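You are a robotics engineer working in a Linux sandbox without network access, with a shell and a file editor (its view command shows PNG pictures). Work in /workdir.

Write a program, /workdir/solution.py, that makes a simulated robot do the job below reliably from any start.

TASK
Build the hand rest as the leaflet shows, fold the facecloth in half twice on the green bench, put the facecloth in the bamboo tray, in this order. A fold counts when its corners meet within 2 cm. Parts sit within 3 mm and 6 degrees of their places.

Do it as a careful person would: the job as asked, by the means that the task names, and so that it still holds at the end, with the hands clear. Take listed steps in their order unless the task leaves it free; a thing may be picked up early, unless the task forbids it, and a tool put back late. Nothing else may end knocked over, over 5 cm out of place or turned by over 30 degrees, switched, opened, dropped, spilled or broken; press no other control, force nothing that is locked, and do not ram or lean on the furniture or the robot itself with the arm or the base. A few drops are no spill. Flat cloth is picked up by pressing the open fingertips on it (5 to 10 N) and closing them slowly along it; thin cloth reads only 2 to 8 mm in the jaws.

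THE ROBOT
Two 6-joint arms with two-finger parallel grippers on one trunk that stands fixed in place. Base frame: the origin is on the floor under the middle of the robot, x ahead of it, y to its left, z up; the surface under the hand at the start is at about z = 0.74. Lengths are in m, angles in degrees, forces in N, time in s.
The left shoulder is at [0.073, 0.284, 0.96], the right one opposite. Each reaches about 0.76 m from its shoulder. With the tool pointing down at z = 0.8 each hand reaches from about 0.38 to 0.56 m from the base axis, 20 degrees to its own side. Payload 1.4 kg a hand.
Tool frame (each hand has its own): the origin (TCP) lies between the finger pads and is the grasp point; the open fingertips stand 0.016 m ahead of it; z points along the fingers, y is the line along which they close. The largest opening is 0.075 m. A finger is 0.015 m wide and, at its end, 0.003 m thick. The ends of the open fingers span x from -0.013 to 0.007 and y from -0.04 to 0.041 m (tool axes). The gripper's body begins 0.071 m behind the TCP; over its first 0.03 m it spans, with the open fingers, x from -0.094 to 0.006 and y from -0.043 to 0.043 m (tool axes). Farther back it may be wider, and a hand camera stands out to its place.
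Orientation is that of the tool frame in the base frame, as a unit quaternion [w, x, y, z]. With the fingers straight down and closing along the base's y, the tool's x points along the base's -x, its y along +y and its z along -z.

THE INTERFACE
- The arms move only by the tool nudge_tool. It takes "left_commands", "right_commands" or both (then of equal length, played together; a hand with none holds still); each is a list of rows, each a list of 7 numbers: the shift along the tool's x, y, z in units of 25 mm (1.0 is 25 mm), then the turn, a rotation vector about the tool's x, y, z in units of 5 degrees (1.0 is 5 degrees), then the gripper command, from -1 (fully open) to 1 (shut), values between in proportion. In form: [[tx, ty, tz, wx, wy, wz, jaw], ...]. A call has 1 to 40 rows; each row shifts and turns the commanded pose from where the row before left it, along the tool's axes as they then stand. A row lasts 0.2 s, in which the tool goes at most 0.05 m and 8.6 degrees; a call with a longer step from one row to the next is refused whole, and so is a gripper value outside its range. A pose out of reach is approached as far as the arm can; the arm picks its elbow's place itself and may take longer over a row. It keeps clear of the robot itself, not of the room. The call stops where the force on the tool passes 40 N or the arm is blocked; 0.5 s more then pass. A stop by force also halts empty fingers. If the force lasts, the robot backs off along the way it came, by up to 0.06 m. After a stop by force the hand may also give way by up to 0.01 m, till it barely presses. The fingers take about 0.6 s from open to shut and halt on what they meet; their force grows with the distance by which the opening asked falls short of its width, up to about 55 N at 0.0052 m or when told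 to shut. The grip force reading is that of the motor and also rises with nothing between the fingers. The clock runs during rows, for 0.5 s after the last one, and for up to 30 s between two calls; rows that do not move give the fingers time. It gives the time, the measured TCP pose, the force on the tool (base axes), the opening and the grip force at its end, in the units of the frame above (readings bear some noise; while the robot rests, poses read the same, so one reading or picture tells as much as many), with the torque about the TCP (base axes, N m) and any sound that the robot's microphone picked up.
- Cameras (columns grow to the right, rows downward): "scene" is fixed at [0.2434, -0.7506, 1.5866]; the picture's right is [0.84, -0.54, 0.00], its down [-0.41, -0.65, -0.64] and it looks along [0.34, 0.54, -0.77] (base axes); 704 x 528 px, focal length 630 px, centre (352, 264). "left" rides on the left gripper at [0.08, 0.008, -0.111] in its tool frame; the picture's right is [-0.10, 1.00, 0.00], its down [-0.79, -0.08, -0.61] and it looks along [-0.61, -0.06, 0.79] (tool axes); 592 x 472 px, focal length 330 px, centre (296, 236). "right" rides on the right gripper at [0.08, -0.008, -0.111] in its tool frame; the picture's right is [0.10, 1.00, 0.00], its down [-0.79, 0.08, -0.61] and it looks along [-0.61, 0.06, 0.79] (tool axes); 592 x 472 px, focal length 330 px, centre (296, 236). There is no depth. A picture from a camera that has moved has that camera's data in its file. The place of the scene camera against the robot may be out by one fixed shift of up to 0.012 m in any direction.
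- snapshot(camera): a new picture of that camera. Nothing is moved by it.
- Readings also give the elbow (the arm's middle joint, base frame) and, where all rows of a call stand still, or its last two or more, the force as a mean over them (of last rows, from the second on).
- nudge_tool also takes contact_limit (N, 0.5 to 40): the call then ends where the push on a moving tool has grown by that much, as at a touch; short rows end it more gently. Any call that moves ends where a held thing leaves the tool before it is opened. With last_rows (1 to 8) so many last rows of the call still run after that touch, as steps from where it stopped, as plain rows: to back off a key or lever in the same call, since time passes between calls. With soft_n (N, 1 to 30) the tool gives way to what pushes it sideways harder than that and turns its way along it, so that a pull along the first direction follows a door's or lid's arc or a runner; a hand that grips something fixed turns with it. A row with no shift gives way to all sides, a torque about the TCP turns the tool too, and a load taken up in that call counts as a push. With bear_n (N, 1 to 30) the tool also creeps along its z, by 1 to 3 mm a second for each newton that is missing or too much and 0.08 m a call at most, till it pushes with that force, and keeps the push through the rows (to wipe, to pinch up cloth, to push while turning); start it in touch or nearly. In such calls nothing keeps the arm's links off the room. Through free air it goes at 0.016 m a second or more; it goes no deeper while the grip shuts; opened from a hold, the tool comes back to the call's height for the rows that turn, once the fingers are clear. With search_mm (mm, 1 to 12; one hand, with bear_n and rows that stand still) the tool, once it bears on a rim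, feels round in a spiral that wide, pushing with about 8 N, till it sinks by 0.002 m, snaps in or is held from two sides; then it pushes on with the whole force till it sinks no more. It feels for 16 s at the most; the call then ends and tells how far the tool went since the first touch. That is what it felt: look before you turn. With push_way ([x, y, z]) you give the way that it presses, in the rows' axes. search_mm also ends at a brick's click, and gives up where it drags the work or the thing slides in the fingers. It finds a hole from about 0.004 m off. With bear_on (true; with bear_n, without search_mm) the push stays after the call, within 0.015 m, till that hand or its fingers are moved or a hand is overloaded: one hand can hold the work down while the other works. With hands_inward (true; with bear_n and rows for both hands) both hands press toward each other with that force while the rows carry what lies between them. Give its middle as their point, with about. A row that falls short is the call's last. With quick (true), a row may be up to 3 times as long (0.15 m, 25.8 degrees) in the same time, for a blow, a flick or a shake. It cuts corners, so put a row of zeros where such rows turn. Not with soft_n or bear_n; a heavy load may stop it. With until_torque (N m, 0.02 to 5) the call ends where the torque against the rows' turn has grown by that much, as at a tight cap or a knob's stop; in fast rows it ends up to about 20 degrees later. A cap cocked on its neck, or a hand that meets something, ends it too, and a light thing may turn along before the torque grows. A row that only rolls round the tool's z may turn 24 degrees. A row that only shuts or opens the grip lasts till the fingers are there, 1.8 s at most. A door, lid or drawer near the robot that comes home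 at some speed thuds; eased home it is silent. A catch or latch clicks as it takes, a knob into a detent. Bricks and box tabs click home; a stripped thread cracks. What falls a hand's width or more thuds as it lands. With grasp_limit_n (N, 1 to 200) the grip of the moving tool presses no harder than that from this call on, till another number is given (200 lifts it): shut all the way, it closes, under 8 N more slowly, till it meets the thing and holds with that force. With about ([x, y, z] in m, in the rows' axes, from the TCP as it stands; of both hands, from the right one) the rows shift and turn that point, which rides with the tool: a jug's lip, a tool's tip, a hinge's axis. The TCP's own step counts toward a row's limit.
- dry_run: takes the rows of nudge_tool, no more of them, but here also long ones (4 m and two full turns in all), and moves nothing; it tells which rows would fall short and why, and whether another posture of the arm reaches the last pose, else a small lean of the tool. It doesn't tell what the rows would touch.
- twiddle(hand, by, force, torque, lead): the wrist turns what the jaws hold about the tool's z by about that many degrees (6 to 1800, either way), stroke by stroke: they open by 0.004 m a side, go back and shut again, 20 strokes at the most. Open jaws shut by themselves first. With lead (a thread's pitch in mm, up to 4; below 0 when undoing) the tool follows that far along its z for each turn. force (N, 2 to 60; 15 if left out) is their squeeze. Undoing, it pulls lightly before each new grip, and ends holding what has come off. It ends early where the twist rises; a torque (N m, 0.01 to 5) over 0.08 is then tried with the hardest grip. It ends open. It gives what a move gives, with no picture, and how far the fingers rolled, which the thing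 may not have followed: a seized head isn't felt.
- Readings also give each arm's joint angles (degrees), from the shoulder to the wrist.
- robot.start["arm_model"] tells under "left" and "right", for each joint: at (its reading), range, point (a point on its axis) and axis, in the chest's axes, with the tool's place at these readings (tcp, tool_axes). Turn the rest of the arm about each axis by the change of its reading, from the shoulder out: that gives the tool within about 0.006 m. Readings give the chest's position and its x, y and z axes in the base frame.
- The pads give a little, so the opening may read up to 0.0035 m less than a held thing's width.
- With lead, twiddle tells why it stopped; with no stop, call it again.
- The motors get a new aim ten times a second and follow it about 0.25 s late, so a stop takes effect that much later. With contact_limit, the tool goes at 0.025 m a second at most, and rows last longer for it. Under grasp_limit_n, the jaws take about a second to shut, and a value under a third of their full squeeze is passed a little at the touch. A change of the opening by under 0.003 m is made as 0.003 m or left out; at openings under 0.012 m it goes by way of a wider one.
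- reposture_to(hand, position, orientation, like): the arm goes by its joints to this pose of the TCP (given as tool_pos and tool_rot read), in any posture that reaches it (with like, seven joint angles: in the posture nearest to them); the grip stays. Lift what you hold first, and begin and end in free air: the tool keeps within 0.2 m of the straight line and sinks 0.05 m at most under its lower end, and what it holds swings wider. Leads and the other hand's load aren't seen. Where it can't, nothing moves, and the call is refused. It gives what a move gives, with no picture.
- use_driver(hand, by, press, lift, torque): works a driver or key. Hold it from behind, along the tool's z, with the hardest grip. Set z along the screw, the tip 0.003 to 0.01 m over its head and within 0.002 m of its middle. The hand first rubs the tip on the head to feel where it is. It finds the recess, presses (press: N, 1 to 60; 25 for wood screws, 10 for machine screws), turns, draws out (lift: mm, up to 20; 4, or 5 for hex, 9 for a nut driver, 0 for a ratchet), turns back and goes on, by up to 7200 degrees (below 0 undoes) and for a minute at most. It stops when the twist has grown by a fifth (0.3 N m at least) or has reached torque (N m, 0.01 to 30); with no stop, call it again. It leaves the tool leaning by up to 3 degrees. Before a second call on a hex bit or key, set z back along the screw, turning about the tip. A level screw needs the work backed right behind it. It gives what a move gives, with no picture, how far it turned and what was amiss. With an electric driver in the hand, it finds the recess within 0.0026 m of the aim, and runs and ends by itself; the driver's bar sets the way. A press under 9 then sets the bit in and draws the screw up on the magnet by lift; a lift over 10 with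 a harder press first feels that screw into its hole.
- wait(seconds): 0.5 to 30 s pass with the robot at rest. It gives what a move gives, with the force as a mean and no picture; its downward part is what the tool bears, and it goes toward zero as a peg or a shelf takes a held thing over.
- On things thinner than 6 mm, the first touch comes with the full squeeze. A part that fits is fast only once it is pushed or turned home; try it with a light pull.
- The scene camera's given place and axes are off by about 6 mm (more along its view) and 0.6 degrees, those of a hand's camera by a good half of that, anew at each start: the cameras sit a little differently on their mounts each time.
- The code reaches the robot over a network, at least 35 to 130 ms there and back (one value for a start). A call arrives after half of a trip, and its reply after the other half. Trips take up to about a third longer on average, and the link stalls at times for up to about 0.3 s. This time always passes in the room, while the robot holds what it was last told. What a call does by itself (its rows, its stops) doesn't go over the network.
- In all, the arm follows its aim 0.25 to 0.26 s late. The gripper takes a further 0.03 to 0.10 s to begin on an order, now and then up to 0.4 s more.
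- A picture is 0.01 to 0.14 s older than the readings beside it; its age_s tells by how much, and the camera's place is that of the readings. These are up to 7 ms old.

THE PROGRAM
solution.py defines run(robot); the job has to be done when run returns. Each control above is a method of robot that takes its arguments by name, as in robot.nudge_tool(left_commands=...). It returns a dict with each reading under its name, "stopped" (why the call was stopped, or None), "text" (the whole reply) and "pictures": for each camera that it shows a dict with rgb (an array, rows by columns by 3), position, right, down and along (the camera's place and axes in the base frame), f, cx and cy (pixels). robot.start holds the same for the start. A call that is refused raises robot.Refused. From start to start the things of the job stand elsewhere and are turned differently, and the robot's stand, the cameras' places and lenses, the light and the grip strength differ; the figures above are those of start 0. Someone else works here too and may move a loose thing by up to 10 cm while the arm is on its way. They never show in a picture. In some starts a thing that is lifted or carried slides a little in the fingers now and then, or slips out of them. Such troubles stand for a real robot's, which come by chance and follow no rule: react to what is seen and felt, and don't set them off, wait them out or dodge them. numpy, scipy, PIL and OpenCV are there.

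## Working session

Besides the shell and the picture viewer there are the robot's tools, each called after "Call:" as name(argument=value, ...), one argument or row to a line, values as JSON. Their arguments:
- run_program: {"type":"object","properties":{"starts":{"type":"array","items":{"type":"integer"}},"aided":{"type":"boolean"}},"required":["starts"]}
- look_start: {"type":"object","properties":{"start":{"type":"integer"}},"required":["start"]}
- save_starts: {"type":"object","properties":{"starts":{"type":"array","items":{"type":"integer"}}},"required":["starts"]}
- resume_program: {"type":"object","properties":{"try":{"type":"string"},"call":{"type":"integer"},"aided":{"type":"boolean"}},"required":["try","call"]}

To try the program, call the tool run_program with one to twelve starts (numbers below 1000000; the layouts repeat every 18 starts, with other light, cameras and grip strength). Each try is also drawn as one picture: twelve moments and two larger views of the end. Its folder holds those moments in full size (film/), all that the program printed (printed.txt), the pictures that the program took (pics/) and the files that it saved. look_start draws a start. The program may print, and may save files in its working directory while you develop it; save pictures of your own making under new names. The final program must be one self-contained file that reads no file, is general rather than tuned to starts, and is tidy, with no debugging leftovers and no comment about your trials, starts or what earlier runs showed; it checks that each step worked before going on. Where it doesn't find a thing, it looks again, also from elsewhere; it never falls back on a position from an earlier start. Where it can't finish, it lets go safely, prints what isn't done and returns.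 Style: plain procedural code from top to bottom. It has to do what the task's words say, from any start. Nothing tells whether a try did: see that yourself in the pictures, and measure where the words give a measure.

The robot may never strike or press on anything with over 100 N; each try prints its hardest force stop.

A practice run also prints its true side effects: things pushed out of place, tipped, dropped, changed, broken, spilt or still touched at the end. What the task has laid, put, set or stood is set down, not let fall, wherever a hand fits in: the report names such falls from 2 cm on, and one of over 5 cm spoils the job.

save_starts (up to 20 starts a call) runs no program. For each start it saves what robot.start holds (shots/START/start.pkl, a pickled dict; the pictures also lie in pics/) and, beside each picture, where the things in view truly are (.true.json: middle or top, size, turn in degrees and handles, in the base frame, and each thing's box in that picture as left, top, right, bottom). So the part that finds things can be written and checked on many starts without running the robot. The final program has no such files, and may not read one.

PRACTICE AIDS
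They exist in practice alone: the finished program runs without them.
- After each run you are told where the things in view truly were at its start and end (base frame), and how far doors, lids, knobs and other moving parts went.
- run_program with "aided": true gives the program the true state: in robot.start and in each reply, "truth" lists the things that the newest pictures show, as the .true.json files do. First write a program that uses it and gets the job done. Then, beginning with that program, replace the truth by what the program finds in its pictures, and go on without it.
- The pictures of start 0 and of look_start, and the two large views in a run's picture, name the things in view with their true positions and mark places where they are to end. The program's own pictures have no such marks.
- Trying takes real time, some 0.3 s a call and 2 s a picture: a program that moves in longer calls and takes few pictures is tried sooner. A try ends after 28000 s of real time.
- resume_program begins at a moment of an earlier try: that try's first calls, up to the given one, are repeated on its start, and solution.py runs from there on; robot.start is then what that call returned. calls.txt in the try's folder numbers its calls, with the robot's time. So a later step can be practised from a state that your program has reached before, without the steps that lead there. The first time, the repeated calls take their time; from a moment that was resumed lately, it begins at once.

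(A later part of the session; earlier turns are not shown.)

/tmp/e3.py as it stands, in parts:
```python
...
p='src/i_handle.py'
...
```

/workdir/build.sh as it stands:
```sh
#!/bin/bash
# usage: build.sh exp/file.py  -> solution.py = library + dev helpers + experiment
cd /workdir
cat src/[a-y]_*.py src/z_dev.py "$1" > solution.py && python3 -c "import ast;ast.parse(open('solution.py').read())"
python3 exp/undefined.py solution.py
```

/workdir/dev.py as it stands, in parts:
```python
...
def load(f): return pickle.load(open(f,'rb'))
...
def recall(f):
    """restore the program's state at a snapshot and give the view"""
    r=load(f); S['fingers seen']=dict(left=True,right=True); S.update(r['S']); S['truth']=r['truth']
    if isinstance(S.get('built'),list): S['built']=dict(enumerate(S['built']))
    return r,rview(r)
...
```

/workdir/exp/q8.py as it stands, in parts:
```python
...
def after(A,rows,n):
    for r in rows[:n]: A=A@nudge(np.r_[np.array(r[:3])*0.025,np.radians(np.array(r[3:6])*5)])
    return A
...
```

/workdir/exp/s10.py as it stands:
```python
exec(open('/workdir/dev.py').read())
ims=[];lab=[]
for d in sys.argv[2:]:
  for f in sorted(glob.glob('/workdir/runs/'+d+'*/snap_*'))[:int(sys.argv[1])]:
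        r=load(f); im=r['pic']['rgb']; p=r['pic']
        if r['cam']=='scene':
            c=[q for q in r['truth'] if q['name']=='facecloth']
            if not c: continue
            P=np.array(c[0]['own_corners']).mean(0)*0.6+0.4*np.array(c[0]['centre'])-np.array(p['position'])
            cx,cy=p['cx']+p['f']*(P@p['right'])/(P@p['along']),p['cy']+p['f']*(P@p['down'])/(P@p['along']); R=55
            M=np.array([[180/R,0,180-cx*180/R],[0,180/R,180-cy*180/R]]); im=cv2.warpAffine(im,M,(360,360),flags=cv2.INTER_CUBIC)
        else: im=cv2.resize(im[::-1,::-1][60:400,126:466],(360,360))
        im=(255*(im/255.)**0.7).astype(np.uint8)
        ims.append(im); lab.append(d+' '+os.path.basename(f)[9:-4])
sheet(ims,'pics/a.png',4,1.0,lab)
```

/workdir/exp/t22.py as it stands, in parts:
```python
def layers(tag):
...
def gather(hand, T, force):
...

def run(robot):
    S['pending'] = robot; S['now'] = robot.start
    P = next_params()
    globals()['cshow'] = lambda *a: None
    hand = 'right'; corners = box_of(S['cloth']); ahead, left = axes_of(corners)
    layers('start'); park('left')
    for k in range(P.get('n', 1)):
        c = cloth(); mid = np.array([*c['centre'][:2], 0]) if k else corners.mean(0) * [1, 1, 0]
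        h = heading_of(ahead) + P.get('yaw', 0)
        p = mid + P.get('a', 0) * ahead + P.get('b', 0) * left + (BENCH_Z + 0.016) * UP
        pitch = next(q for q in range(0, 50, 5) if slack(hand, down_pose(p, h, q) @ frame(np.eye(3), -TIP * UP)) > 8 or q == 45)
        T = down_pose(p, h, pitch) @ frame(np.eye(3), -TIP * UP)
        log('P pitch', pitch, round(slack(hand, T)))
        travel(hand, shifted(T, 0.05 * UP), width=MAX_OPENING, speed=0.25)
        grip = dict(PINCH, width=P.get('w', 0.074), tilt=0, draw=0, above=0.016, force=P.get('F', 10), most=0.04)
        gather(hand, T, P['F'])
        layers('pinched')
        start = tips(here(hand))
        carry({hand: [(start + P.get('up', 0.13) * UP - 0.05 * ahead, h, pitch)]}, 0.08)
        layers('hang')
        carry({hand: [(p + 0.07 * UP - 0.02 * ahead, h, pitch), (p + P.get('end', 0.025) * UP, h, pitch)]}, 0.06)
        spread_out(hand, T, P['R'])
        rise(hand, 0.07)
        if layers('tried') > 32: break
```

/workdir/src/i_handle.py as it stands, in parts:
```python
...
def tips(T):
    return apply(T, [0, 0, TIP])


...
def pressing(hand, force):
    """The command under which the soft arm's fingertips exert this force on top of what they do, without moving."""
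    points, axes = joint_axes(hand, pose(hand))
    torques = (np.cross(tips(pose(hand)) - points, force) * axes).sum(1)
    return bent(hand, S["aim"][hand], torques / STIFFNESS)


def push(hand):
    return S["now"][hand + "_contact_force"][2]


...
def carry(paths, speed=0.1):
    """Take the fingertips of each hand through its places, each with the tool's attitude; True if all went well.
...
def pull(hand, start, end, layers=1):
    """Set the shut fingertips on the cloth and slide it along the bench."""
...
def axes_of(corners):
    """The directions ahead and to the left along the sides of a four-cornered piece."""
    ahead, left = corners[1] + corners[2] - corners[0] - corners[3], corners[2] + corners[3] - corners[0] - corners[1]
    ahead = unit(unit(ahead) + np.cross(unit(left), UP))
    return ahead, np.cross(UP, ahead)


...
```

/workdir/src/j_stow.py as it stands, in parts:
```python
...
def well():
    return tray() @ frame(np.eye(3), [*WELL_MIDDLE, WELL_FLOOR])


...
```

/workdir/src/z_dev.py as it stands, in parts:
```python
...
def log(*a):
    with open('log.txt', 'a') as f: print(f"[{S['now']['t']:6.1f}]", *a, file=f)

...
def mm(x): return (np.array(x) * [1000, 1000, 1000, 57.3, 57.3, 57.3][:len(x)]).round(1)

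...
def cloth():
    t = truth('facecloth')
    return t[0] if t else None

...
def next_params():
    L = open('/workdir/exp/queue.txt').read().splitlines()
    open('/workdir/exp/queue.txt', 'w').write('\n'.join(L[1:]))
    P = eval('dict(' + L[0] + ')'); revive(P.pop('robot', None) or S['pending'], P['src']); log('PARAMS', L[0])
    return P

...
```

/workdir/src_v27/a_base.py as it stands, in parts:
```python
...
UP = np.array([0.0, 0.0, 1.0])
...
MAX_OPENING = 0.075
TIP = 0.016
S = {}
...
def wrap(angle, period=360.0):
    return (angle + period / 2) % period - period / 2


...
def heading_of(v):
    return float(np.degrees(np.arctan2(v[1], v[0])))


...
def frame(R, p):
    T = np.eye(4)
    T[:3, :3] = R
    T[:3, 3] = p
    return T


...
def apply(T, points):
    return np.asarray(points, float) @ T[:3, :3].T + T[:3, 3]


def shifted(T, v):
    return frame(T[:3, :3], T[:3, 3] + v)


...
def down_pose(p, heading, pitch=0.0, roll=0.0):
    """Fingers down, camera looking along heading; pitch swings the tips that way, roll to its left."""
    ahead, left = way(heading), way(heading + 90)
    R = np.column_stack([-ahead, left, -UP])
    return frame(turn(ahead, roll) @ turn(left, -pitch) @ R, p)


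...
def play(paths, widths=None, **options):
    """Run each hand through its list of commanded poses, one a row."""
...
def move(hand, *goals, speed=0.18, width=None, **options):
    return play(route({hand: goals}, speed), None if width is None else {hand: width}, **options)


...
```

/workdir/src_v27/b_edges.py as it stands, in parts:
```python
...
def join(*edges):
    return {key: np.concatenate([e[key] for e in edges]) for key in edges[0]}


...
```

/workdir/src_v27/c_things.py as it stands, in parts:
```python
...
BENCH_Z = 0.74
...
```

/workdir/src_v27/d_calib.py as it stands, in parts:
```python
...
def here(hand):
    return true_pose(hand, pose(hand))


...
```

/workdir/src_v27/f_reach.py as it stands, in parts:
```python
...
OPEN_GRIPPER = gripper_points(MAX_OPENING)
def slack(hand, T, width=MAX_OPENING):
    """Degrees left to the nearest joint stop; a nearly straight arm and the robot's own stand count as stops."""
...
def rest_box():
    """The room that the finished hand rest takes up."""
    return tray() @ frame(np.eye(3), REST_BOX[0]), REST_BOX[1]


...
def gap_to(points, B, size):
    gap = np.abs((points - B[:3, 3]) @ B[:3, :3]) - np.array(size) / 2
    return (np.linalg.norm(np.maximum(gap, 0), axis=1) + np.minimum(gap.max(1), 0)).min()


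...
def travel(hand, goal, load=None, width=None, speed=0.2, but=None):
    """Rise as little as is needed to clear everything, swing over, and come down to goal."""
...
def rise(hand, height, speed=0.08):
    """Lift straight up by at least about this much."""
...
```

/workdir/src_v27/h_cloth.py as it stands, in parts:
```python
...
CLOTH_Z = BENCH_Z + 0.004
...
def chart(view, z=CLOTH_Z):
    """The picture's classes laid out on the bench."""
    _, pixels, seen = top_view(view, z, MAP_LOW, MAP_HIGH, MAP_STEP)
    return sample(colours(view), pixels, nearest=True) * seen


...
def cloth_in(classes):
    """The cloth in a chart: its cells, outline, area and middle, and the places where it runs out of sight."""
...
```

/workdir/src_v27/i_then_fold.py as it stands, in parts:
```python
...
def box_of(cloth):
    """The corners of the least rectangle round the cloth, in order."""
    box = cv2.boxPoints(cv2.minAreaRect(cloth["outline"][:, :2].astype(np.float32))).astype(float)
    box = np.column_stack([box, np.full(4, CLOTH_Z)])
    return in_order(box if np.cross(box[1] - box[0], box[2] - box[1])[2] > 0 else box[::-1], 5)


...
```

View /workdir/pics/a.png

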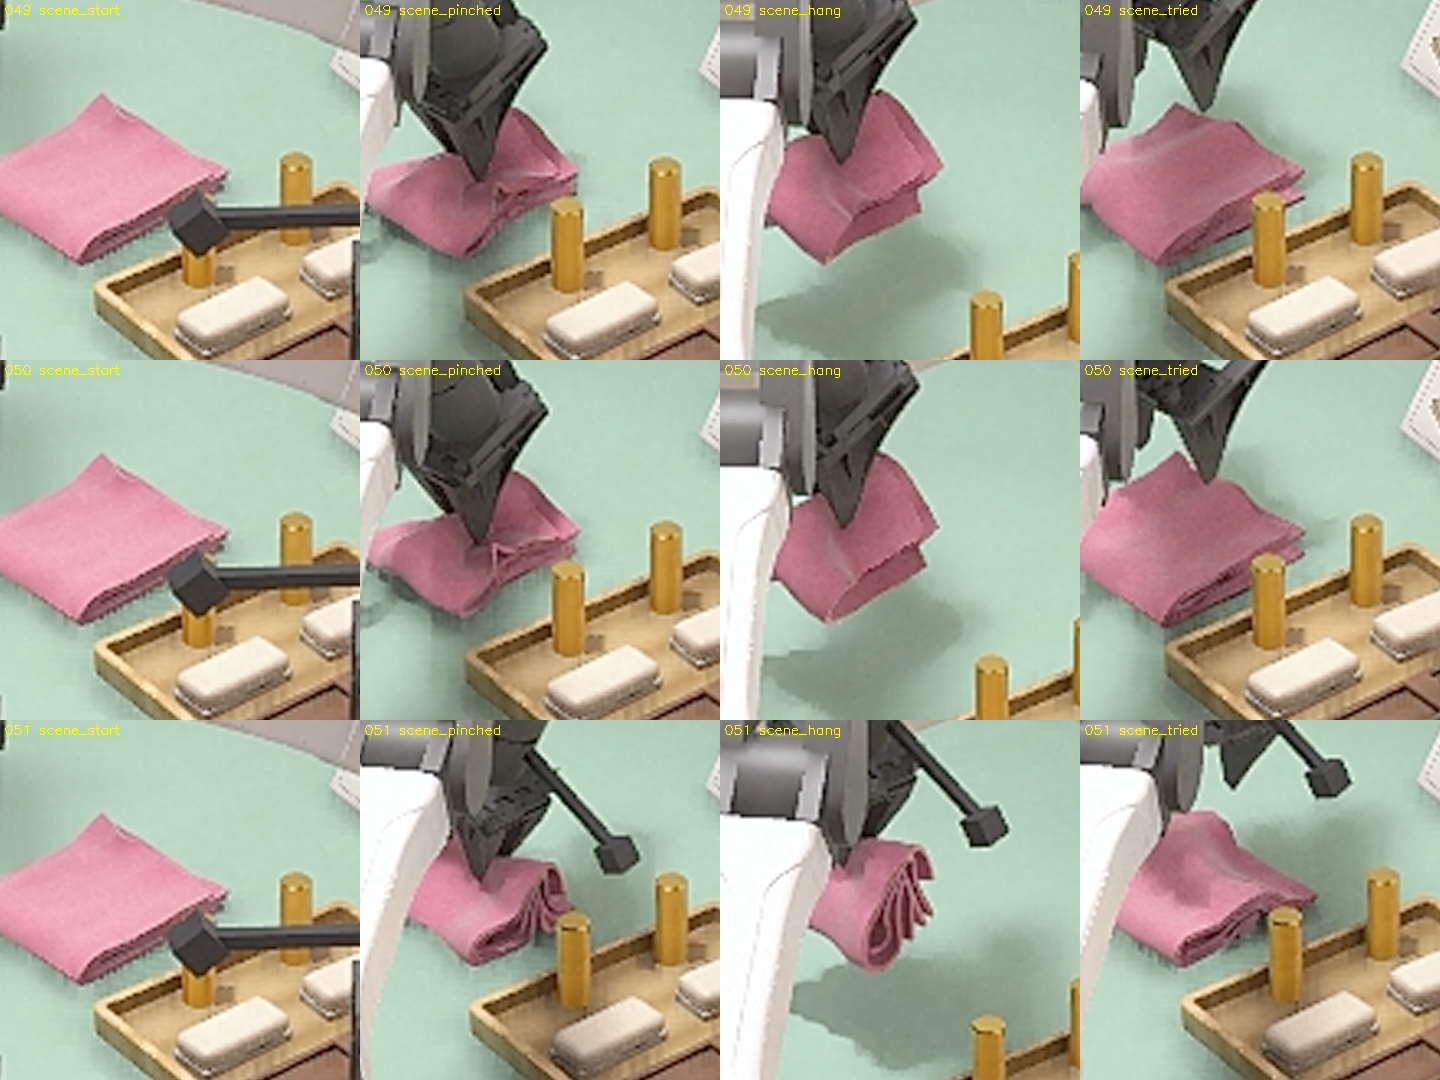

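```bash
cd /workdir && grep -l "fetch" runs/0[34]*/log.txt | while read f; do python3 - "$f" <<'EOF'
import sys,re
L=open(sys.argv[1]).read().splitlines()
for i,l in enumerate(L):
    if l[9:].startswith('  fetch') and i+1<len(L) and 'shove' in ''.join(L[i+1:i+3]):
        before=[x for x in L[:i] if 'TRUTH' in x][-1]; after=[x for x in L[i:] if 'TRUTH' in x][:1]
        print(sys.argv[1][5:18], re.sub(r'open.*?\[\[','[[',before[15:])[:130]); print('    ', after and re.sub(r'open.*?\[\[','[[',after[0][15:])[:130])
EOF
done | head -40; cat src/h_cloth.py
```

```text
# ---------------------------------------------------------------- seeing the cloth and the free bench

CLOTH_Z = BENCH_Z + 0.004
MAP_LOW, MAP_HIGH, MAP_STEP = np.array([-0.05, -0.55]), np.array([0.95, 0.95]), 0.0025
UNSEEN, OTHER, GREEN, PINK = range(4)


def colours(view):
    """Each pixel's class: the bench's green, the cloth's pink or something else."""
    red, yellow, _ = np.moveaxis(tints(view["smooth"]), -1, 0)
    full = view["smooth"] > 258
    green = (red < -0.05) & (yellow - red > np.where(full[..., 1], 0.05, 0.21))
    pink = np.minimum(red, red - 1.6 * yellow) > np.where(full[..., 0], 0.02, 0.14)
    classes = np.select([pink, green], [PINK, GREEN], OTHER).astype(np.uint8)
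    paint_boxes(classes, view, part_boxes(), OTHER)
    return classes * view["free"]


def chart(view, z=CLOTH_Z):
    """The picture's classes laid out on the bench."""
    _, pixels, seen = top_view(view, z, MAP_LOW, MAP_HIGH, MAP_STEP)
    return sample(colours(view), pixels, nearest=True) * seen


def scene_chart():
    """A chart by the fixed camera, of which only the bench and the cloth count, since the arms hide much from it."""
    classes = chart(view_of(S["robot"].snapshot(camera="scene")["pictures"]["scene"]))
    return classes * (classes > OTHER)


def cells(points):
    """The chart's column and row for places on the bench."""
    return ((np.asarray(points)[..., :2] - MAP_LOW) / MAP_STEP)[..., ::-1]


def places(columns_rows, z=CLOTH_Z):
    xy = MAP_LOW + MAP_STEP * np.asarray(columns_rows, float)[..., ::-1]
    return np.concatenate([xy, np.full_like(xy[..., :1], z)], -1)


def disc(radius):
    return cv2.getStructuringElement(cv2.MORPH_ELLIPSE, (2 * int(round(radius / MAP_STEP)) + 1,) * 2)


def cloth_in(classes):
    """The cloth in a chart: its cells, outline, area and middle, and the places where it runs out of sight."""
    pink = cv2.morphologyEx((classes == PINK).astype(np.uint8), cv2.MORPH_CLOSE, disc(0.0025))
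    contours = cv2.findContours(pink, cv2.RETR_EXTERNAL, cv2.CHAIN_APPROX_NONE)[0]
    contour = max(contours, key=cv2.contourArea, default=None)
    if contour is None or cv2.contourArea(contour) * MAP_STEP ** 2 < 0.003:
        return None
    mask = cv2.drawContours(np.zeros_like(pink), [contour], 0, 1, -1)
    outline = places(contour[:, 0])
    hidden = sample(cv2.dilate((classes == UNSEEN).astype(np.uint8), disc(0.005)), contour[:, 0], nearest=True) > 0
    return dict(mask=mask, outline=outline, area=mask.sum() * MAP_STEP ** 2, hidden=outline[hidden], plain=~hidden,
                middle=places(np.argwhere(mask).mean(0)[::-1]))


def lookout(hand, target, avoid=None):
    """A high pose from which the camera sees the bench round target as steeply and as freely as may be."""
    base, options = S["arm"][hand]["base"], []
    for swing in range(-90, 91, 30):
        for pitch in range(-30, 31, 10):
            for roll in range(-30, 31, 10):
                R = down_pose([0, 0, 0], heading_of(target - base) + swing, pitch, roll)
                ray = apply(R @ S["mount"][hand], unit([0, -0.27, 1])) - (R @ S["mount"][hand])[:3, 3]
                for distance in (0.55, 0.48):
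                    T = shifted(R, target - distance * ray - (R @ S["mount"][hand])[:3, 3])
                    cost = np.degrees(np.arccos(-ray[2])) + 150 * (0.55 - distance) + 0.05 * abs(swing)
                    cost += 20 * max(0, 6 - slack(hand, T)) + 500 * max(0, 0.2 - T[0, 3])
                    if avoid is not None:
                        cost += max(0, 60 - np.degrees(np.linalg.norm(offset(avoid, T)[3:])))
                    options.append((cost, T))
    return min(options, key=lambda option: option[0])[1]


def meet_tray(hand):
    """Calibrate the second hand on the tray, as far as it gets a good view of it."""
    for T in (vantage(hand, tray()[:3, 3], 0.40), lookout(hand, tray()[:3, 3]), vantage(hand, tray()[:3, 3], 0.46, 25)):
        travel(hand, T, width=MAX_OPENING, speed=0.25)
        view = look(hand)
        fit = see_tray(view, part_boxes(), need=0.8, tries=80)
        log('meet', hand, round(fit['share'], 2), fit['count'])  #dev
        note_bench(chart(view))
        if fit["good"]:
            return note_bamboo(view)


def nearest_hand(p):
    return min(HANDS, key=lambda hand: np.linalg.norm(p - S["arm"][hand]["base"]))


def survey(target=None):
    """Look from above, and elsewhere if need be, till the whole cloth is seen; gives the cloth."""
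    spots = [np.array([x, y, CLOTH_Z]) for x, y in ((0.45, 0.2), (0.3, 0.55), (0.45, -0.15), (0.6, 0.45), (0.3, -0.5))]
    classes, T, cloth, hand, asked = None, None, None, None, False
    for k in range(7):
        if target is None:
            guess = None if asked else cloth_in(scene_chart())
            target, classes, asked = guess["middle"] if guess else spots[k % len(spots)], None, True
        if classes is None and (hand is None or hand != nearest_hand(target)):
            hand = nearest_hand(target)
            park(other(hand))
        T = lookout(hand, target, T)
        travel(hand, T, width=MAX_OPENING, speed=0.25)
        early = cloth_in(chart(look(hand)))  #dev
        take(S["robot"].wait(seconds=0.5))
        view = look(hand)
        late = cloth_in(chart(view)); early and late and np.linalg.norm(early['middle'] - late['middle']) > 0.005 and log('  SWAY', mm(late['middle'] - early['middle']))  #dev
        see_tray(view, part_boxes(), need=0.8)
        new = chart(view)
        note_bench(new)
        if np.median(view["rgb"].max(2)[view["free"] > 0]) > 240:
            note_bench(scene_chart())
        cloth = cloth_in(new)
        classes = new if classes is None or (cloth and not len(cloth["hidden"])) else np.where(classes == UNSEEN, new, classes)
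        cloth = cloth_in(classes)
        log('  survey', hand, cloth and (round(float(cloth['area']), 4), len(cloth['hidden']), cloth['middle'][:2]))  #dev
        if cloth and len(cloth["hidden"]) < 4:
            break
        target = cloth and (cloth["middle"] + cloth["hidden"].mean(0)) / 2
    if not cloth:
        raise Unfinished("the facecloth was not found")
    S["cloth"] = cloth
    return cloth


def note_bench(classes):
    """Add a chart to what is known of the bench, and find what stands on it besides the tray."""
    S["bench"] = np.maximum(S["bench"], np.minimum(classes, GREEN))
    free = cv2.morphologyEx((S["bench"] == GREEN).astype(np.uint8), cv2.MORPH_CLOSE, disc(0.008))
    S["free"] = cv2.morphologyEx(free, cv2.MORPH_OPEN, disc(0.012))
    rest = np.zeros_like(free)
    if S["free"].any():
        cv2.fillConvexPoly(rest, cv2.convexHull(cv2.findNonZero(S["free"])), 1)
    S["free"] = cv2.morphologyEx(S["free"] | rest & (S["bench"] == UNSEEN), cv2.MORPH_CLOSE, disc(0.008))
    corners = apply(tray(), ring(np.add(TRAY_SIZE[:2], 0.09), 0.02, 0)[0])
    cv2.fillConvexPoly(rest, np.round(cells(corners)).astype(np.int32), 0)
    rest[:int(cells([0.3, 0])[1])] = 0
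    rest = cv2.morphologyEx(rest * (S["bench"] == OTHER) * (1 - free), cv2.MORPH_OPEN, disc(0.015))
    S["distance"] = cv2.distanceTransform(1 - rest, cv2.DIST_L2, 3) * MAP_STEP


def border(cloth, F, heading, first, last):
    """The straight border of the cloth toward a heading in the frame F, between two places along it:
    how far out it passes F's origin and by how many degrees it is turned; None if too little of it is seen."""
    outline = apply(inverse(F @ frame(turn(UP, heading), 0)), cloth["outline"])
    slices = [np.flatnonzero(np.abs(outline[:, 1] - y) < 0.002) for y in np.arange(first, last, 0.005)]
    edge = np.array([outline[k] for k in (ks[outline[ks, 0].argmax()] for ks in slices if len(ks)) if cloth["plain"][k]])
    if len(edge) < 6:
        return None
    slope, out = theilslopes(edge[:, 0], edge[:, 1], method="joint")[:2]
    return out, -np.degrees(np.arctan(slope))
```

```bash
cd /workdir && python3 - <<'EOF'
s=open('exp/t22.py').read()
s=s[:s.index('def run(robot)')]+'''def run(robot):
    S['pending'] = robot; S['now'] = robot.start
    P = next_params()
    globals()['cshow'] = lambda *a: None
    corners = box_of(S['cloth']); ahead, left = axes_of(corners); mid = corners.mean(0)
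    layers('start')
    pull('left', mid + 0.043 * left, mid + 0.153 * left - 0.03 * ahead, 4); layers('left')
    mid = np.array([*cloth()['centre'][:2], CLOTH_Z])
    pull('left', mid - 0.043 * left, mid - 0.163 * left, 4); layers('right')
'''
open('exp/t23.py','w').write(s)
EOF
./build.sh exp/t23.py; cat > exp/queue.txt <<'EOF'
src='042_start176'
EOF
```

```text
(no output)
```

Call:
resume_program(
  try="042_start176",
  call=184,
  aided=true,
)

```text
start 176: the program ran to its end; ended at 346 s after 22 calls; force stops 0; side effects: none; picture: runs/052_start176/film.png
truly, at the start (base frame, m): walnut bridge middle [0.494, -0.233, 0.756], turned 174.0 degrees; brass leg middle [0.559, -0.098, 0.782], turned -7.0 degrees; brass leg middle [0.47, -0.088, 0.782], turned -7.0 degrees; wrist cushion middle [0.559, -0.163, 0.759], turned 171.0 degrees; wrist cushion middle [0.446, -0.15, 0.759], turned 175.0 degrees; facecloth middle [0.527, 0.176, 0.755], its own corners [[0.461, 0.195, 0.743], [0.442, 0.087, 0.752], [0.649, 0.195, 0.743], [0.52, 0.343, 0.745]], 48% lying open; green bench top [0.627, -0.003, 0.74], turned -90.0 degrees; bamboo tray top [0.5, -0.177, 0.747], turned 173.0 degrees; bamboo tray middle [0.497, -0.208, 0.751], turned 173.0 degrees
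truly, at the end (base frame, m): walnut bridge middle [0.494, -0.233, 0.756], turned 174.0 degrees; brass leg middle [0.559, -0.098, 0.782], turned -7.0 degrees; brass leg middle [0.47, -0.088, 0.782], turned -7.0 degrees; wrist cushion middle [0.559, -0.163, 0.759], turned 171.0 degrees; wrist cushion middle [0.446, -0.15, 0.759], turned 175.0 degrees; facecloth middle [0.498, 0.055, 0.751], its own corners [[0.556, -0.013, 0.76], [0.575, -0.011, 0.754], [0.576, -0.006, 0.749], [0.562, -0.01, 0.743]], 28% lying open; green bench top [0.627, -0.003, 0.74], turned -90.0 degrees; bamboo tray top [0.5, -0.177, 0.747], turned 173.0 degrees; bamboo tray middle [0.497, -0.208, 0.751], turned 173.0 degrees; hand rest leaflet middle [0.812, -0.156, 0.873], turned -104.0 degrees
```

```bash
cd /workdir; cat runs/052_start176/log.txt | cut -c1-130; cat > exp/s11.py <<'EOF'
exec(open('/workdir/exp/mock.py').read())
def tipped(p,h,q): return down_pose(p,h,q)@frame(np.eye(3),-TIP*UP)
for s,f in sorted(load('exp/packets.pkl').items(), key=lambda kv:int(kv[0])%18):
    r,v=recall(f); cl=cloth_in(chart(v)); co=box_of(cl); h=heading_of(axes_of(co)[0]); p=co.mean(0)*[1,1,0]+0.756*UP
    def rng(hand,p,h):
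        ok=[q for q in range(-25,51,5) if slack(hand,tipped(p,h,q))>6 and gap_to(apply(tipped(p,h,q),OPEN_GRIPPER),*rest_box())>0.02]
        return '%d..%d'%(ok[0],ok[-1]) if ok else '-'
    w=well()[:3,3]+0.016*UP; y=wrap(heading_of(well()[:3,0]),90)
    print(s,p[:2].round(2),round(h),'R',rng('right',p,h),rng('right',p,h+15),'L',rng('left',p,h),'| well',w[:2].round(2),round(y),'R',[rng('right',w,y+k) for k in (-90,0,90)],'L',[rng('left',w,y+k) for k in (-90,0)])
EOF
python3 exp/s11.py
```

```text
[ 312.1] PARAMS src='042_start176'
[ 312.1] L start    (  0   0   3) ( 14   4   9) ( 13   0  14) ( -5  -1  20) sides 18 [567.  -4.] o75.1
[ 327.4]   pulled left -22.5 [  9.3 -14.5   3.5] [4.3, -2.9, 5.1]
[ 330.6] L left     (  0   0   3) ( 13   7   9) ( 13   3  14) ( -4  -3  20) sides 18 [563. 108.] o75.1
[ 342.3]   pulled left -17.6 [ 4.6 10.8  8. ] [3.6, -0.1, 2.3]
[ 345.4] L right    (  0   0   3) ( 14   4   9) ( 13  -1  14) ( -6  -3  20) sides 19 [562. -10.] o75.1
0 [0.5  0.02] 22 R 15..50 15..50 L 15..50 | well [ 0.47 -0.37] -27 R ['0..15', '-15..50', '-25..5'] L ['-', '-']
1 [0.47 0.26] 10 R - - L -15..50 | well [ 0.45 -0.21] 21 R ['-25..5', '-15..50', '0..30'] L ['-', '-']
2 [0.53 0.12] 13 R 40..50 35..50 L 5..50 | well [ 0.52 -0.27] -4 R ['-25..35', '0..5', '-25..50'] L ['-', '-']
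3 [0.5  0.05] 7 R 25..50 20..50 L 5..50 | well [ 0.46 -0.22] -8 R ['0..25', '-15..50', '-25..5'] L ['-', '-']
4 [0.48 0.21] 14 R - 45..50 L -10..50 | well [ 0.36 -0.26] 6 R ['-25..5', '-25..40', '0..40'] L ['-', '-']
5 [0.44 0.28] 18 R - - L -20..50 | well [ 0.41 -0.28] -27 R ['-25..-5', '-25..50', '0..50'] L ['-', '-']
6 [0.47 0.15] 5 R 40..50 35..50 L -10..50 | well [ 0.45 -0.44] -17 R ['-25..50', '-10..5', '-25..45'] L ['-', '-']
7 [0.5  0.06] 0 R 25..50 25..50 L 5..50 | well [ 0.37 -0.22] -43 R ['-', '0..50', '-25..50'] L ['-', '35..50']
8 [0.49 0.16] 3 R 50..50 40..50 L -5..50 | well [ 0.36 -0.18] -8 R ['-25..-5', '0..50', '-25..50'] L ['25..50', '30..50']
9 [0.5  0.08] 9 R 30..50 25..50 L 5..50 | well [ 0.4  -0.28] 18 R ['0..50', '-25..50', '-25..5'] L ['50..50', '-']
10 [0.52 0.03] -2 R 25..50 25..50 L 15..50 | well [ 0.45 -0.19] -16 R ['-', '-15..50', '-25..5'] L ['-', '45..50']
11 [0.48 0.23] -13 R - - L -10..50 | well [ 0.35 -0.27] -23 R ['-25..0', '-25..5', '-25..50'] L ['-', '-']
12 [0.56 0.09] -13 R - 45..50 L 20..50 | well [ 0.54 -0.32] 0 R ['-25..5', '5..50', '0..45'] L ['-', '-']
13 [0.47 0.06] 0 R 20..50 20..50 L 0..50 | well [ 0.3  -0.43] 13 R ['-25..50', '0..45', '-25..-20'] L ['-', '-']
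14 [0.5  0.09] 0 R 35..50 30..50 L 5..50 | well [ 0.49 -0.18] -6 R ['0..5', '-5..50', '-20..5'] L ['-', '50..50']
15 [0.45 0.26] 10 R - - L -20..50 | well [ 0.31 -0.27] 27 R ['0..50', '-25..15', '-25..5'] L ['35..50', '-']
16 [0.5  0.08] 0 R 30..50 25..50 L 5..50 | well [ 0.49 -0.34] -2 R ['-25..5', '-10..50', '0..40'] L ['-', '-']
```

```bash
cd /workdir && python3 - <<'EOF'
s=open('exp/t22.py').read()
s=s[:s.index('def run(robot)')]+'''def run(robot):
    S['pending'] = robot; S['now'] = robot.start
    P = next_params()
    globals()['cshow'] = lambda *a: None
    hand = 'right'; corners = box_of(S['cloth']); ahead, left = axes_of(corners)
    layers('start'); move('left', shifted(S['aim']['left'], [-0.03, 0.15, 0]), speed=0.25)
    h = heading_of(ahead) + P.get('yaw', 0)
    p = corners.mean(0) * [1, 1, 0] + P.get('a', 0) * ahead + P.get('b', 0) * left + (BENCH_Z + 0.016) * UP
    pitch = next(q for q in range(0, 50, 5) if slack(hand, down_pose(p, h, q) @ frame(np.eye(3), -TIP * UP)) > 8 or q == 45)
    T = down_pose(p, h, pitch) @ frame(np.eye(3), -TIP * UP)
    travel(hand, shifted(T, 0.04 * UP), width=MAX_OPENING, speed=0.25)
    gather(hand, T, P['F'])
    layers('pinched')
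    q = p - 0.05 * ahead + 0.02 * left
    over = P.get('dx', 0) * ahead + P.get('dy', 0) * left
    carry({hand: [(q + 0.12 * UP + over, h, pitch)]}, 0.08)
    layers('hang')
    carry({hand: [(q + 0.07 * UP + over, h, pitch), (q + 0.006 * UP, h, pitch)]}, 0.06)
    layers('laid')
    play({hand: [shifted(S['aim'][hand], 0.001 * k * UP) for k in range(1, 8)]}, {hand: np.linspace(0.015, P.get('open', MAX_OPENING), 7)})
    rise(hand, 0.05)
    layers('tried')
'''
open('exp/t24.py','w').write(s)
EOF
./build.sh exp/t24.py; cat > exp/queue.txt <<'EOF'
src='042_start176', F=14, yaw=90, dx=0.035
src='042_start176', F=14
EOF
```

```text
(no output)
```

Call:
resume_program(
  try="042_start176",
  call=184,
  aided=true,
)

```text
start 176: the program ran to its end; ended at 351 s after 24 calls; force stops 0; side effects: none; picture: runs/053_start176/film.png
truly, at the start (base frame, m): walnut bridge middle [0.494, -0.233, 0.756], turned 174.0 degrees; brass leg middle [0.559, -0.098, 0.782], turned -7.0 degrees; brass leg middle [0.47, -0.088, 0.782], turned -7.0 degrees; wrist cushion middle [0.559, -0.163, 0.759], turned 171.0 degrees; wrist cushion middle [0.446, -0.15, 0.759], turned 175.0 degrees; facecloth middle [0.527, 0.176, 0.755], its own corners [[0.461, 0.195, 0.743], [0.442, 0.087, 0.752], [0.649, 0.195, 0.743], [0.52, 0.343, 0.745]], 48% lying open; green bench top [0.627, -0.003, 0.74], turned -90.0 degrees; bamboo tray top [0.5, -0.177, 0.747], turned 173.0 degrees; bamboo tray middle [0.497, -0.208, 0.751], turned 173.0 degrees
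truly, at the end (base frame, m): walnut bridge middle [0.494, -0.233, 0.756], turned 174.0 degrees; brass leg middle [0.559, -0.098, 0.782], turned -7.0 degrees; brass leg middle [0.47, -0.088, 0.782], turned -7.0 degrees; wrist cushion middle [0.559, -0.163, 0.759], turned 171.0 degrees; wrist cushion middle [0.446, -0.15, 0.759], turned 175.0 degrees; facecloth middle [0.471, 0.078, 0.762], its own corners [[0.5, 0.006, 0.76], [0.521, 0.01, 0.751], [0.517, 0.013, 0.747], [0.509, 0.01, 0.743]], 19% lying open; green bench top [0.627, -0.003, 0.74], turned -90.0 degrees; bamboo tray top [0.5, -0.177, 0.747], turned 173.0 degrees; bamboo tray middle [0.497, -0.208, 0.751], turned 173.0 degrees; hand rest leaflet middle [0.812, -0.156, 0.873], turned -104.0 degrees
```

Call:
resume_program(
  try="042_start176",
  call=184,
  aided=true,
)

```text
start 176: the program ran to its end; ended at 368 s after 25 calls; force stops 0; side effects: none; picture: runs/054_start176/film.png
truly, at the start (base frame, m): walnut bridge middle [0.494, -0.233, 0.756], turned 174.0 degrees; brass leg middle [0.559, -0.098, 0.782], turned -7.0 degrees; brass leg middle [0.47, -0.088, 0.782], turned -7.0 degrees; wrist cushion middle [0.559, -0.163, 0.759], turned 171.0 degrees; wrist cushion middle [0.446, -0.15, 0.759], turned 175.0 degrees; facecloth middle [0.527, 0.176, 0.755], its own corners [[0.461, 0.195, 0.743], [0.442, 0.087, 0.752], [0.649, 0.195, 0.743], [0.52, 0.343, 0.745]], 48% lying open; green bench top [0.627, -0.003, 0.74], turned -90.0 degrees; bamboo tray top [0.5, -0.177, 0.747], turned 173.0 degrees; bamboo tray middle [0.497, -0.208, 0.751], turned 173.0 degrees
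truly, at the end (base frame, m): walnut bridge middle [0.494, -0.233, 0.756], turned 174.0 degrees; brass leg middle [0.559, -0.098, 0.782], turned -7.0 degrees; brass leg middle [0.47, -0.088, 0.782], turned -7.0 degrees; wrist cushion middle [0.559, -0.163, 0.759], turned 171.0 degrees; wrist cushion middle [0.446, -0.15, 0.759], turned 175.0 degrees; facecloth middle [0.452, 0.084, 0.759], its own corners [[0.515, 0.033, 0.763], [0.532, 0.038, 0.753], [0.529, 0.052, 0.743], [0.49, 0.003, 0.743]], 24% lying open; green bench top [0.627, -0.003, 0.74], turned -90.0 degrees; bamboo tray top [0.5, -0.177, 0.747], turned 173.0 degrees; bamboo tray middle [0.497, -0.208, 0.751], turned 173.0 degrees; hand rest leaflet middle [0.812, -0.156, 0.873], turned -104.0 degrees
```

```bash
cd /workdir; grep -hE "\] (L |P |PARAMS)|cut short" runs/05[34]_start176/log.txt | cut -c1-110; rm -f pics/a.png; python3 exp/s10.py 5 053 054
```

```text
[ 312.1] PARAMS src='042_start176', F=14, yaw=90, dx=0.035
[ 312.1] L start    (  0   0   3) ( 14   4   9) ( 13   0  14) ( -5  -1  20) sides 18 [567.  -4.] o75.1
[ 313.9]   cut short: ['joint 4 at its end (1 is at the shoulder']
[ 331.5]   cut short: stopped in row 1 (right hand): the held thing left the tool; the commanded pose is now t
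[ 339.7] L pinched  (  0   0   3) (  9   3   7) ( 12   1  12) ( -4   0  27) sides 16 [537.  -5.] o14.8
[ 342.4] L hang     (  0   0  78) ( 14   2  83) ( 18  -1  91) ( 17  -1 124) sides 17 [499.   7.] o14.8
[ 345.6] L laid     (  0   0   3) (  8   4   6) (  9   1  12) ( -3   2  35) sides 12 [494.  13.] o14.8
[ 350.6] L tried    (  0   0   3) (  8   3   7) ( 12   0  11) ( -9  -4  20) sides 21 [509.  10.] o75.1
[ 312.1] PARAMS src='042_start176', F=14
[ 312.1] L start    (  0   0   3) ( 14   4   9) ( 13   0  14) ( -5  -1  20) sides 18 [567.  -4.] o75.1
[ 314.0]   cut short: ['joint 4 at its end (1 is at the shoulder']
[ 338.3] L pinched  (  0   0   3) ( 13  10   9) ( 11   6  14) ( -7   7  19) sides 18 [565.   6.] o12.6
[ 341.2] L hang     (  0   0  36) ( 57  22  90) ( 57  11  98) ( 40  11 104) sides 61 [471.  38.] o12.6
[ 344.3] L laid     (  0   0  13) ( 48  48   3) ( 46  36  12) ( 28  33  20) sides 67 [484.   9.] o12.6
[ 367.5] L tried    (  0   0   3) ( 39  49   3) ( 42  35  13) ( 25  30  23) sides 62 [490.   3.] o75.1
```

View /workdir/pics/a.png

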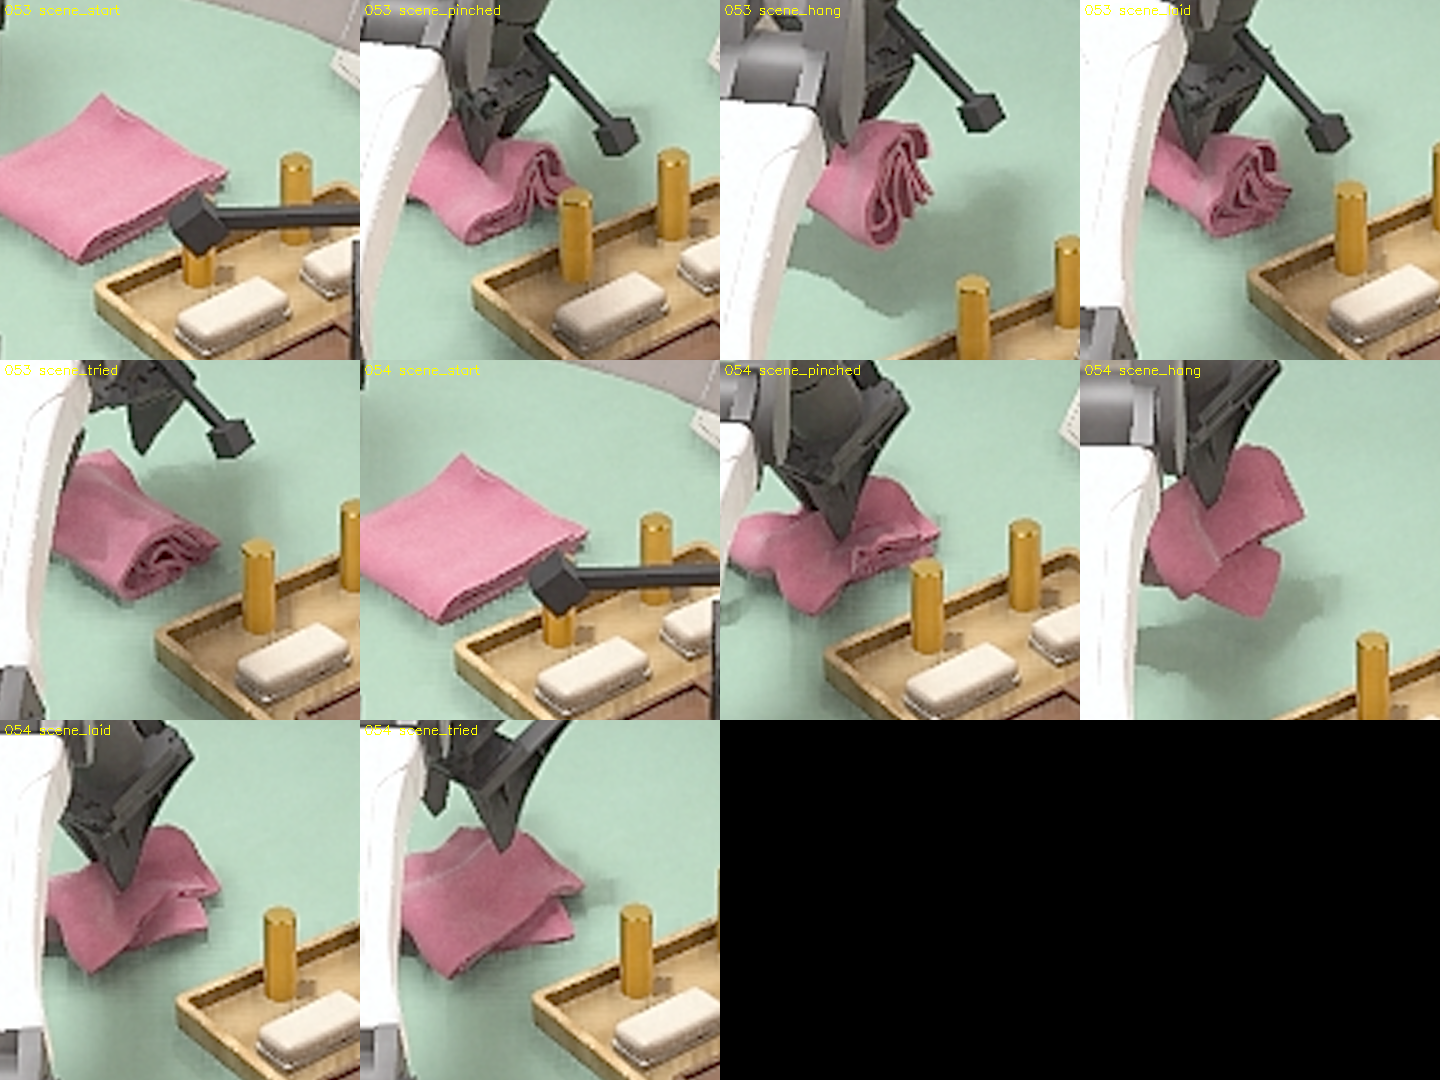

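```bash
cd /workdir && grep -hE "stage|touched" runs/05[34]_start176/log.txt | cut -c1-110; cat runs/054_start176/calls.txt | tail -26 | tr '\n' ';'
```

```text
[ 325.8]   touched right [0.6 1.  1.6] 2.3
[ 330.1]    stage 56 [-1.3 -2.2 -7.1] [-1.4, -0.1, 10.9] 0.0559
[ 331.5]    stage 38 [1.9 5.4 0.6] [6.2, 3.4, 3.0] 0.0474
[ 335.4]    stage 19 [-0.4 -2.  -7.9] [-1.5, 0.2, 12.5] 0.0215
[ 336.9]    stage 0 [-0.2 -2.5 -6.9] [0.3, 1.3, 13.3] 0.0159
[ 327.9]   touched right [ 1.1  0.6 -1.4] 4.4
[ 331.6]    stage 56 [-0.4 -0.1 -7.2] [-4.6, -4.5, 11.9] 0.0559
[ 332.8]    stage 38 [ 0.3  2.4 -6.9] [0.5, 1.8, 12.4] 0.0374
[ 334.1]    stage 19 [ 0.6  0.9 -7.1] [0.4, 0.7, 12.5] 0.0196
[ 335.6]    stage 0 [ 0.7 -0.  -7.1] [-0.3, -0.6, 13.4] 0.0129
184 312.1 s snapshot;185 312.4 s snapshot;186 314.0 s nudge_tool;187 318.0 s nudge_tool;188 319.2 s nudge_tool;189 320.5 s nudge_tool;190 321.8 s nudge_tool;191 323.0 s nudge_tool;192 324.3 s nudge_tool;193 325.5 s nudge_tool;194 326.7 s nudge_tool;195 327.9 s nudge_tool;196 330.4 s nudge_tool;197 331.6 s nudge_tool;198 332.8 s nudge_tool;199 334.1 s nudge_tool;200 335.6 s nudge_tool;201 338.3 s nudge_tool;202 338.4 s snapshot;203 341.2 s nudge_tool;204 341.3 s snapshot;205 344.3 s nudge_tool;206 344.3 s snapshot;207 365.7 s nudge_tool;208 367.5 s nudge_tool;209 367.6 s snapshot;
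```

```bash
cd /workdir && python3 - <<'EOF'
s=open('exp/t24.py').read()
s=s.replace("    play({hand: [shifted(S['aim'][hand], 0.001 * k * UP) for k in range(1, 8)]}, {hand: np.linspace(0.015, P.get('open', MAX_OPENING), 7)})\n","""    light = S['aim'][hand]
    move(hand, pressing(hand, -max(P.get('R', 6) - push(hand), 1.5) * UP), speed=0.04)
    log('P press', push(hand), mm(tips(here(hand)) - q))
    move(hand, S['aim'][hand], speed=0.04, width=0.04)
    move(hand, S['aim'][hand], speed=0.04, width=MAX_OPENING)
    log('P press', push(hand), mm(tips(here(hand)) - q))
    move(hand, light, speed=0.05)
""")
s=s.replace("(q + 0.006 * UP, h, pitch)","(q + 0.0 * UP, h, pitch)").replace("[-0.03, 0.15, 0]","[0.0, 0.12, -0.05]")
s=s.replace("    rise(hand, 0.05)\n    layers('tried')","    rise(hand, 0.1)\n    layers('tried'); log('P open', cloth()['lies_open'], cloth()['top_z'])")
open('exp/t24.py','w').write(s)
EOF
./build.sh exp/t24.py; cat > exp/queue.txt <<'EOF'
src='042_start176', F=13, yaw=90, dx=0.04, a=-0.02
src='042_start176', F=13, yaw=90, dx=0.02, a=0.012, b=-0.015
EOF
```

```text
(no output)
```

Call:
resume_program(
  try="042_start176",
  call=184,
  aided=true,
)

```text
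start 176: the program ran to its end; ended at 355 s after 28 calls; force stops 0; side effects: none; picture: runs/055_start176/film.png
truly, at the start (base frame, m): walnut bridge middle [0.494, -0.233, 0.756], turned 174.0 degrees; brass leg middle [0.559, -0.098, 0.782], turned -7.0 degrees; brass leg middle [0.47, -0.088, 0.782], turned -7.0 degrees; wrist cushion middle [0.559, -0.163, 0.759], turned 171.0 degrees; wrist cushion middle [0.446, -0.15, 0.759], turned 175.0 degrees; facecloth middle [0.527, 0.176, 0.755], its own corners [[0.461, 0.195, 0.743], [0.442, 0.087, 0.752], [0.649, 0.195, 0.743], [0.52, 0.343, 0.745]], 48% lying open; green bench top [0.627, -0.003, 0.74], turned -90.0 degrees; bamboo tray top [0.5, -0.177, 0.747], turned 173.0 degrees; bamboo tray middle [0.497, -0.208, 0.751], turned 173.0 degrees
truly, at the end (base frame, m): walnut bridge middle [0.494, -0.233, 0.756], turned 174.0 degrees; brass leg middle [0.559, -0.098, 0.782], turned -7.0 degrees; brass leg middle [0.47, -0.088, 0.782], turned -7.0 degrees; wrist cushion middle [0.559, -0.163, 0.759], turned 171.0 degrees; wrist cushion middle [0.446, -0.15, 0.759], turned 175.0 degrees; facecloth middle [0.456, 0.076, 0.753], its own corners [[0.508, 0.004, 0.76], [0.524, 0.004, 0.748], [0.522, 0.006, 0.743], [0.485, 0.01, 0.743]], 26% lying open; green bench top [0.627, -0.003, 0.74], turned -90.0 degrees; bamboo tray top [0.5, -0.177, 0.747], turned 173.0 degrees; bamboo tray middle [0.497, -0.208, 0.751], turned 173.0 degrees; hand rest leaflet middle [0.812, -0.156, 0.873], turned -104.0 degrees
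```

Call:
resume_program(
  try="042_start176",
  call=184,
  aided=true,
)

```text
start 176: the program ran to its end; ended at 361 s after 29 calls; force stops 0; side effects: none; picture: runs/056_start176/film.png
truly, at the start (base frame, m): walnut bridge middle [0.494, -0.233, 0.756], turned 174.0 degrees; brass leg middle [0.559, -0.098, 0.782], turned -7.0 degrees; brass leg middle [0.47, -0.088, 0.782], turned -7.0 degrees; wrist cushion middle [0.559, -0.163, 0.759], turned 171.0 degrees; wrist cushion middle [0.446, -0.15, 0.759], turned 175.0 degrees; facecloth middle [0.527, 0.176, 0.755], its own corners [[0.461, 0.195, 0.743], [0.442, 0.087, 0.752], [0.649, 0.195, 0.743], [0.52, 0.343, 0.745]], 48% lying open; green bench top [0.627, -0.003, 0.74], turned -90.0 degrees; bamboo tray top [0.5, -0.177, 0.747], turned 173.0 degrees; bamboo tray middle [0.497, -0.208, 0.751], turned 173.0 degrees
truly, at the end (base frame, m): walnut bridge middle [0.494, -0.233, 0.756], turned 174.0 degrees; brass leg middle [0.559, -0.098, 0.782], turned -7.0 degrees; brass leg middle [0.47, -0.088, 0.782], turned -7.0 degrees; wrist cushion middle [0.559, -0.163, 0.759], turned 171.0 degrees; wrist cushion middle [0.446, -0.15, 0.759], turned 175.0 degrees; facecloth middle [0.473, 0.072, 0.762], its own corners [[0.49, -0.002, 0.804], [0.522, 0.011, 0.757], [0.513, 0.009, 0.745], [0.489, 0.007, 0.743]], 19% lying open; green bench top [0.627, -0.003, 0.74], turned -90.0 degrees; bamboo tray top [0.5, -0.177, 0.747], turned 173.0 degrees; bamboo tray middle [0.497, -0.208, 0.751], turned 173.0 degrees; hand rest leaflet middle [0.812, -0.156, 0.873], turned -104.0 degrees
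```

```bash
cd /workdir; grep -hE "\] (L |P |PARAMS)|cut short" runs/05[56]_start176/log.txt | cut -c1-110; rm -f pics/a.png; python3 exp/s10.py 5 055 056
```

```text
[ 312.1] PARAMS src='042_start176', F=13, yaw=90, dx=0.04, a=-0.02
[ 312.1] L start    (  0   0   3) ( 14   4   9) ( 13   0  14) ( -5  -1  20) sides 18 [567.  -4.] o75.1
[ 332.5]   cut short: stopped in row 1 (right hand): the held thing left the tool; the commanded pose is now t
[ 340.0] L pinched  (  0   0   3) ( 13   6   8) ( 12   2  14) (  0   1  20) sides 14 [549.   2.] o14.1
[ 342.7] L hang     (  0   0  53) ( 28  -5  70) ( 41  -9  82) ( 31 -10 106) sides 32 [478.  13.] o14.1
[ 345.9] L laid     (  0   0   3) ( 35  -1   3) ( 36  -3  10) ( 21  -3  20) sides 35 [474.   9.] o13.7
[ 347.6] P press 3.1 [ 7.8 -3.3 -1.1]
[ 350.3] P press 6.7 [ 3.  -2.9 -3. ]
[ 355.2] L tried    (  0   0   3) ( 37  -4   3) ( 39  -6   8) ( 23  -6  20) sides 37 [485.  10.] o74.7
[ 355.2] P open 0.26 0.784
[ 312.1] PARAMS src='042_start176', F=13, yaw=90, dx=0.02, a=0.012, b=-0.015
[ 312.1] L start    (  0   0   3) ( 14   4   9) ( 13   0  14) ( -5  -1  20) sides 18 [567.  -4.] o75.1
[ 333.3]   cut short: stopped in row 1 (right hand): the held thing left the tool; the commanded pose is now t
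[ 341.5] L pinched  (  0   0   3) ( -1   0   9) (  2   1  19) ( -5   4  34) sides 7 [547.  -1.] o14.4
[ 344.1] L hang     (  0   0  82) ( 11  -1 100) ( 15  -1 113) ( 13   6 133) sides 14 [495.  10.] o14.4
[ 347.4] L laid     (  0   0   3) ( 13  -2   4) ( 18  -3  20) ( 15   4  40) sides 15 [487.  16.] o14.1
[ 348.8] P press 5.6 [12.   0.4  8.6]
[ 356.1] P press 4.3 [ 3.3 -4.8 -4.9]
[ 361.1] L tried    (  0   0   3) ( 24   2   5) ( 33   4  17) (  1  -9  64) sides 34 [489.   7.] o75.1
[ 361.1] P open 0.19 0.805
```

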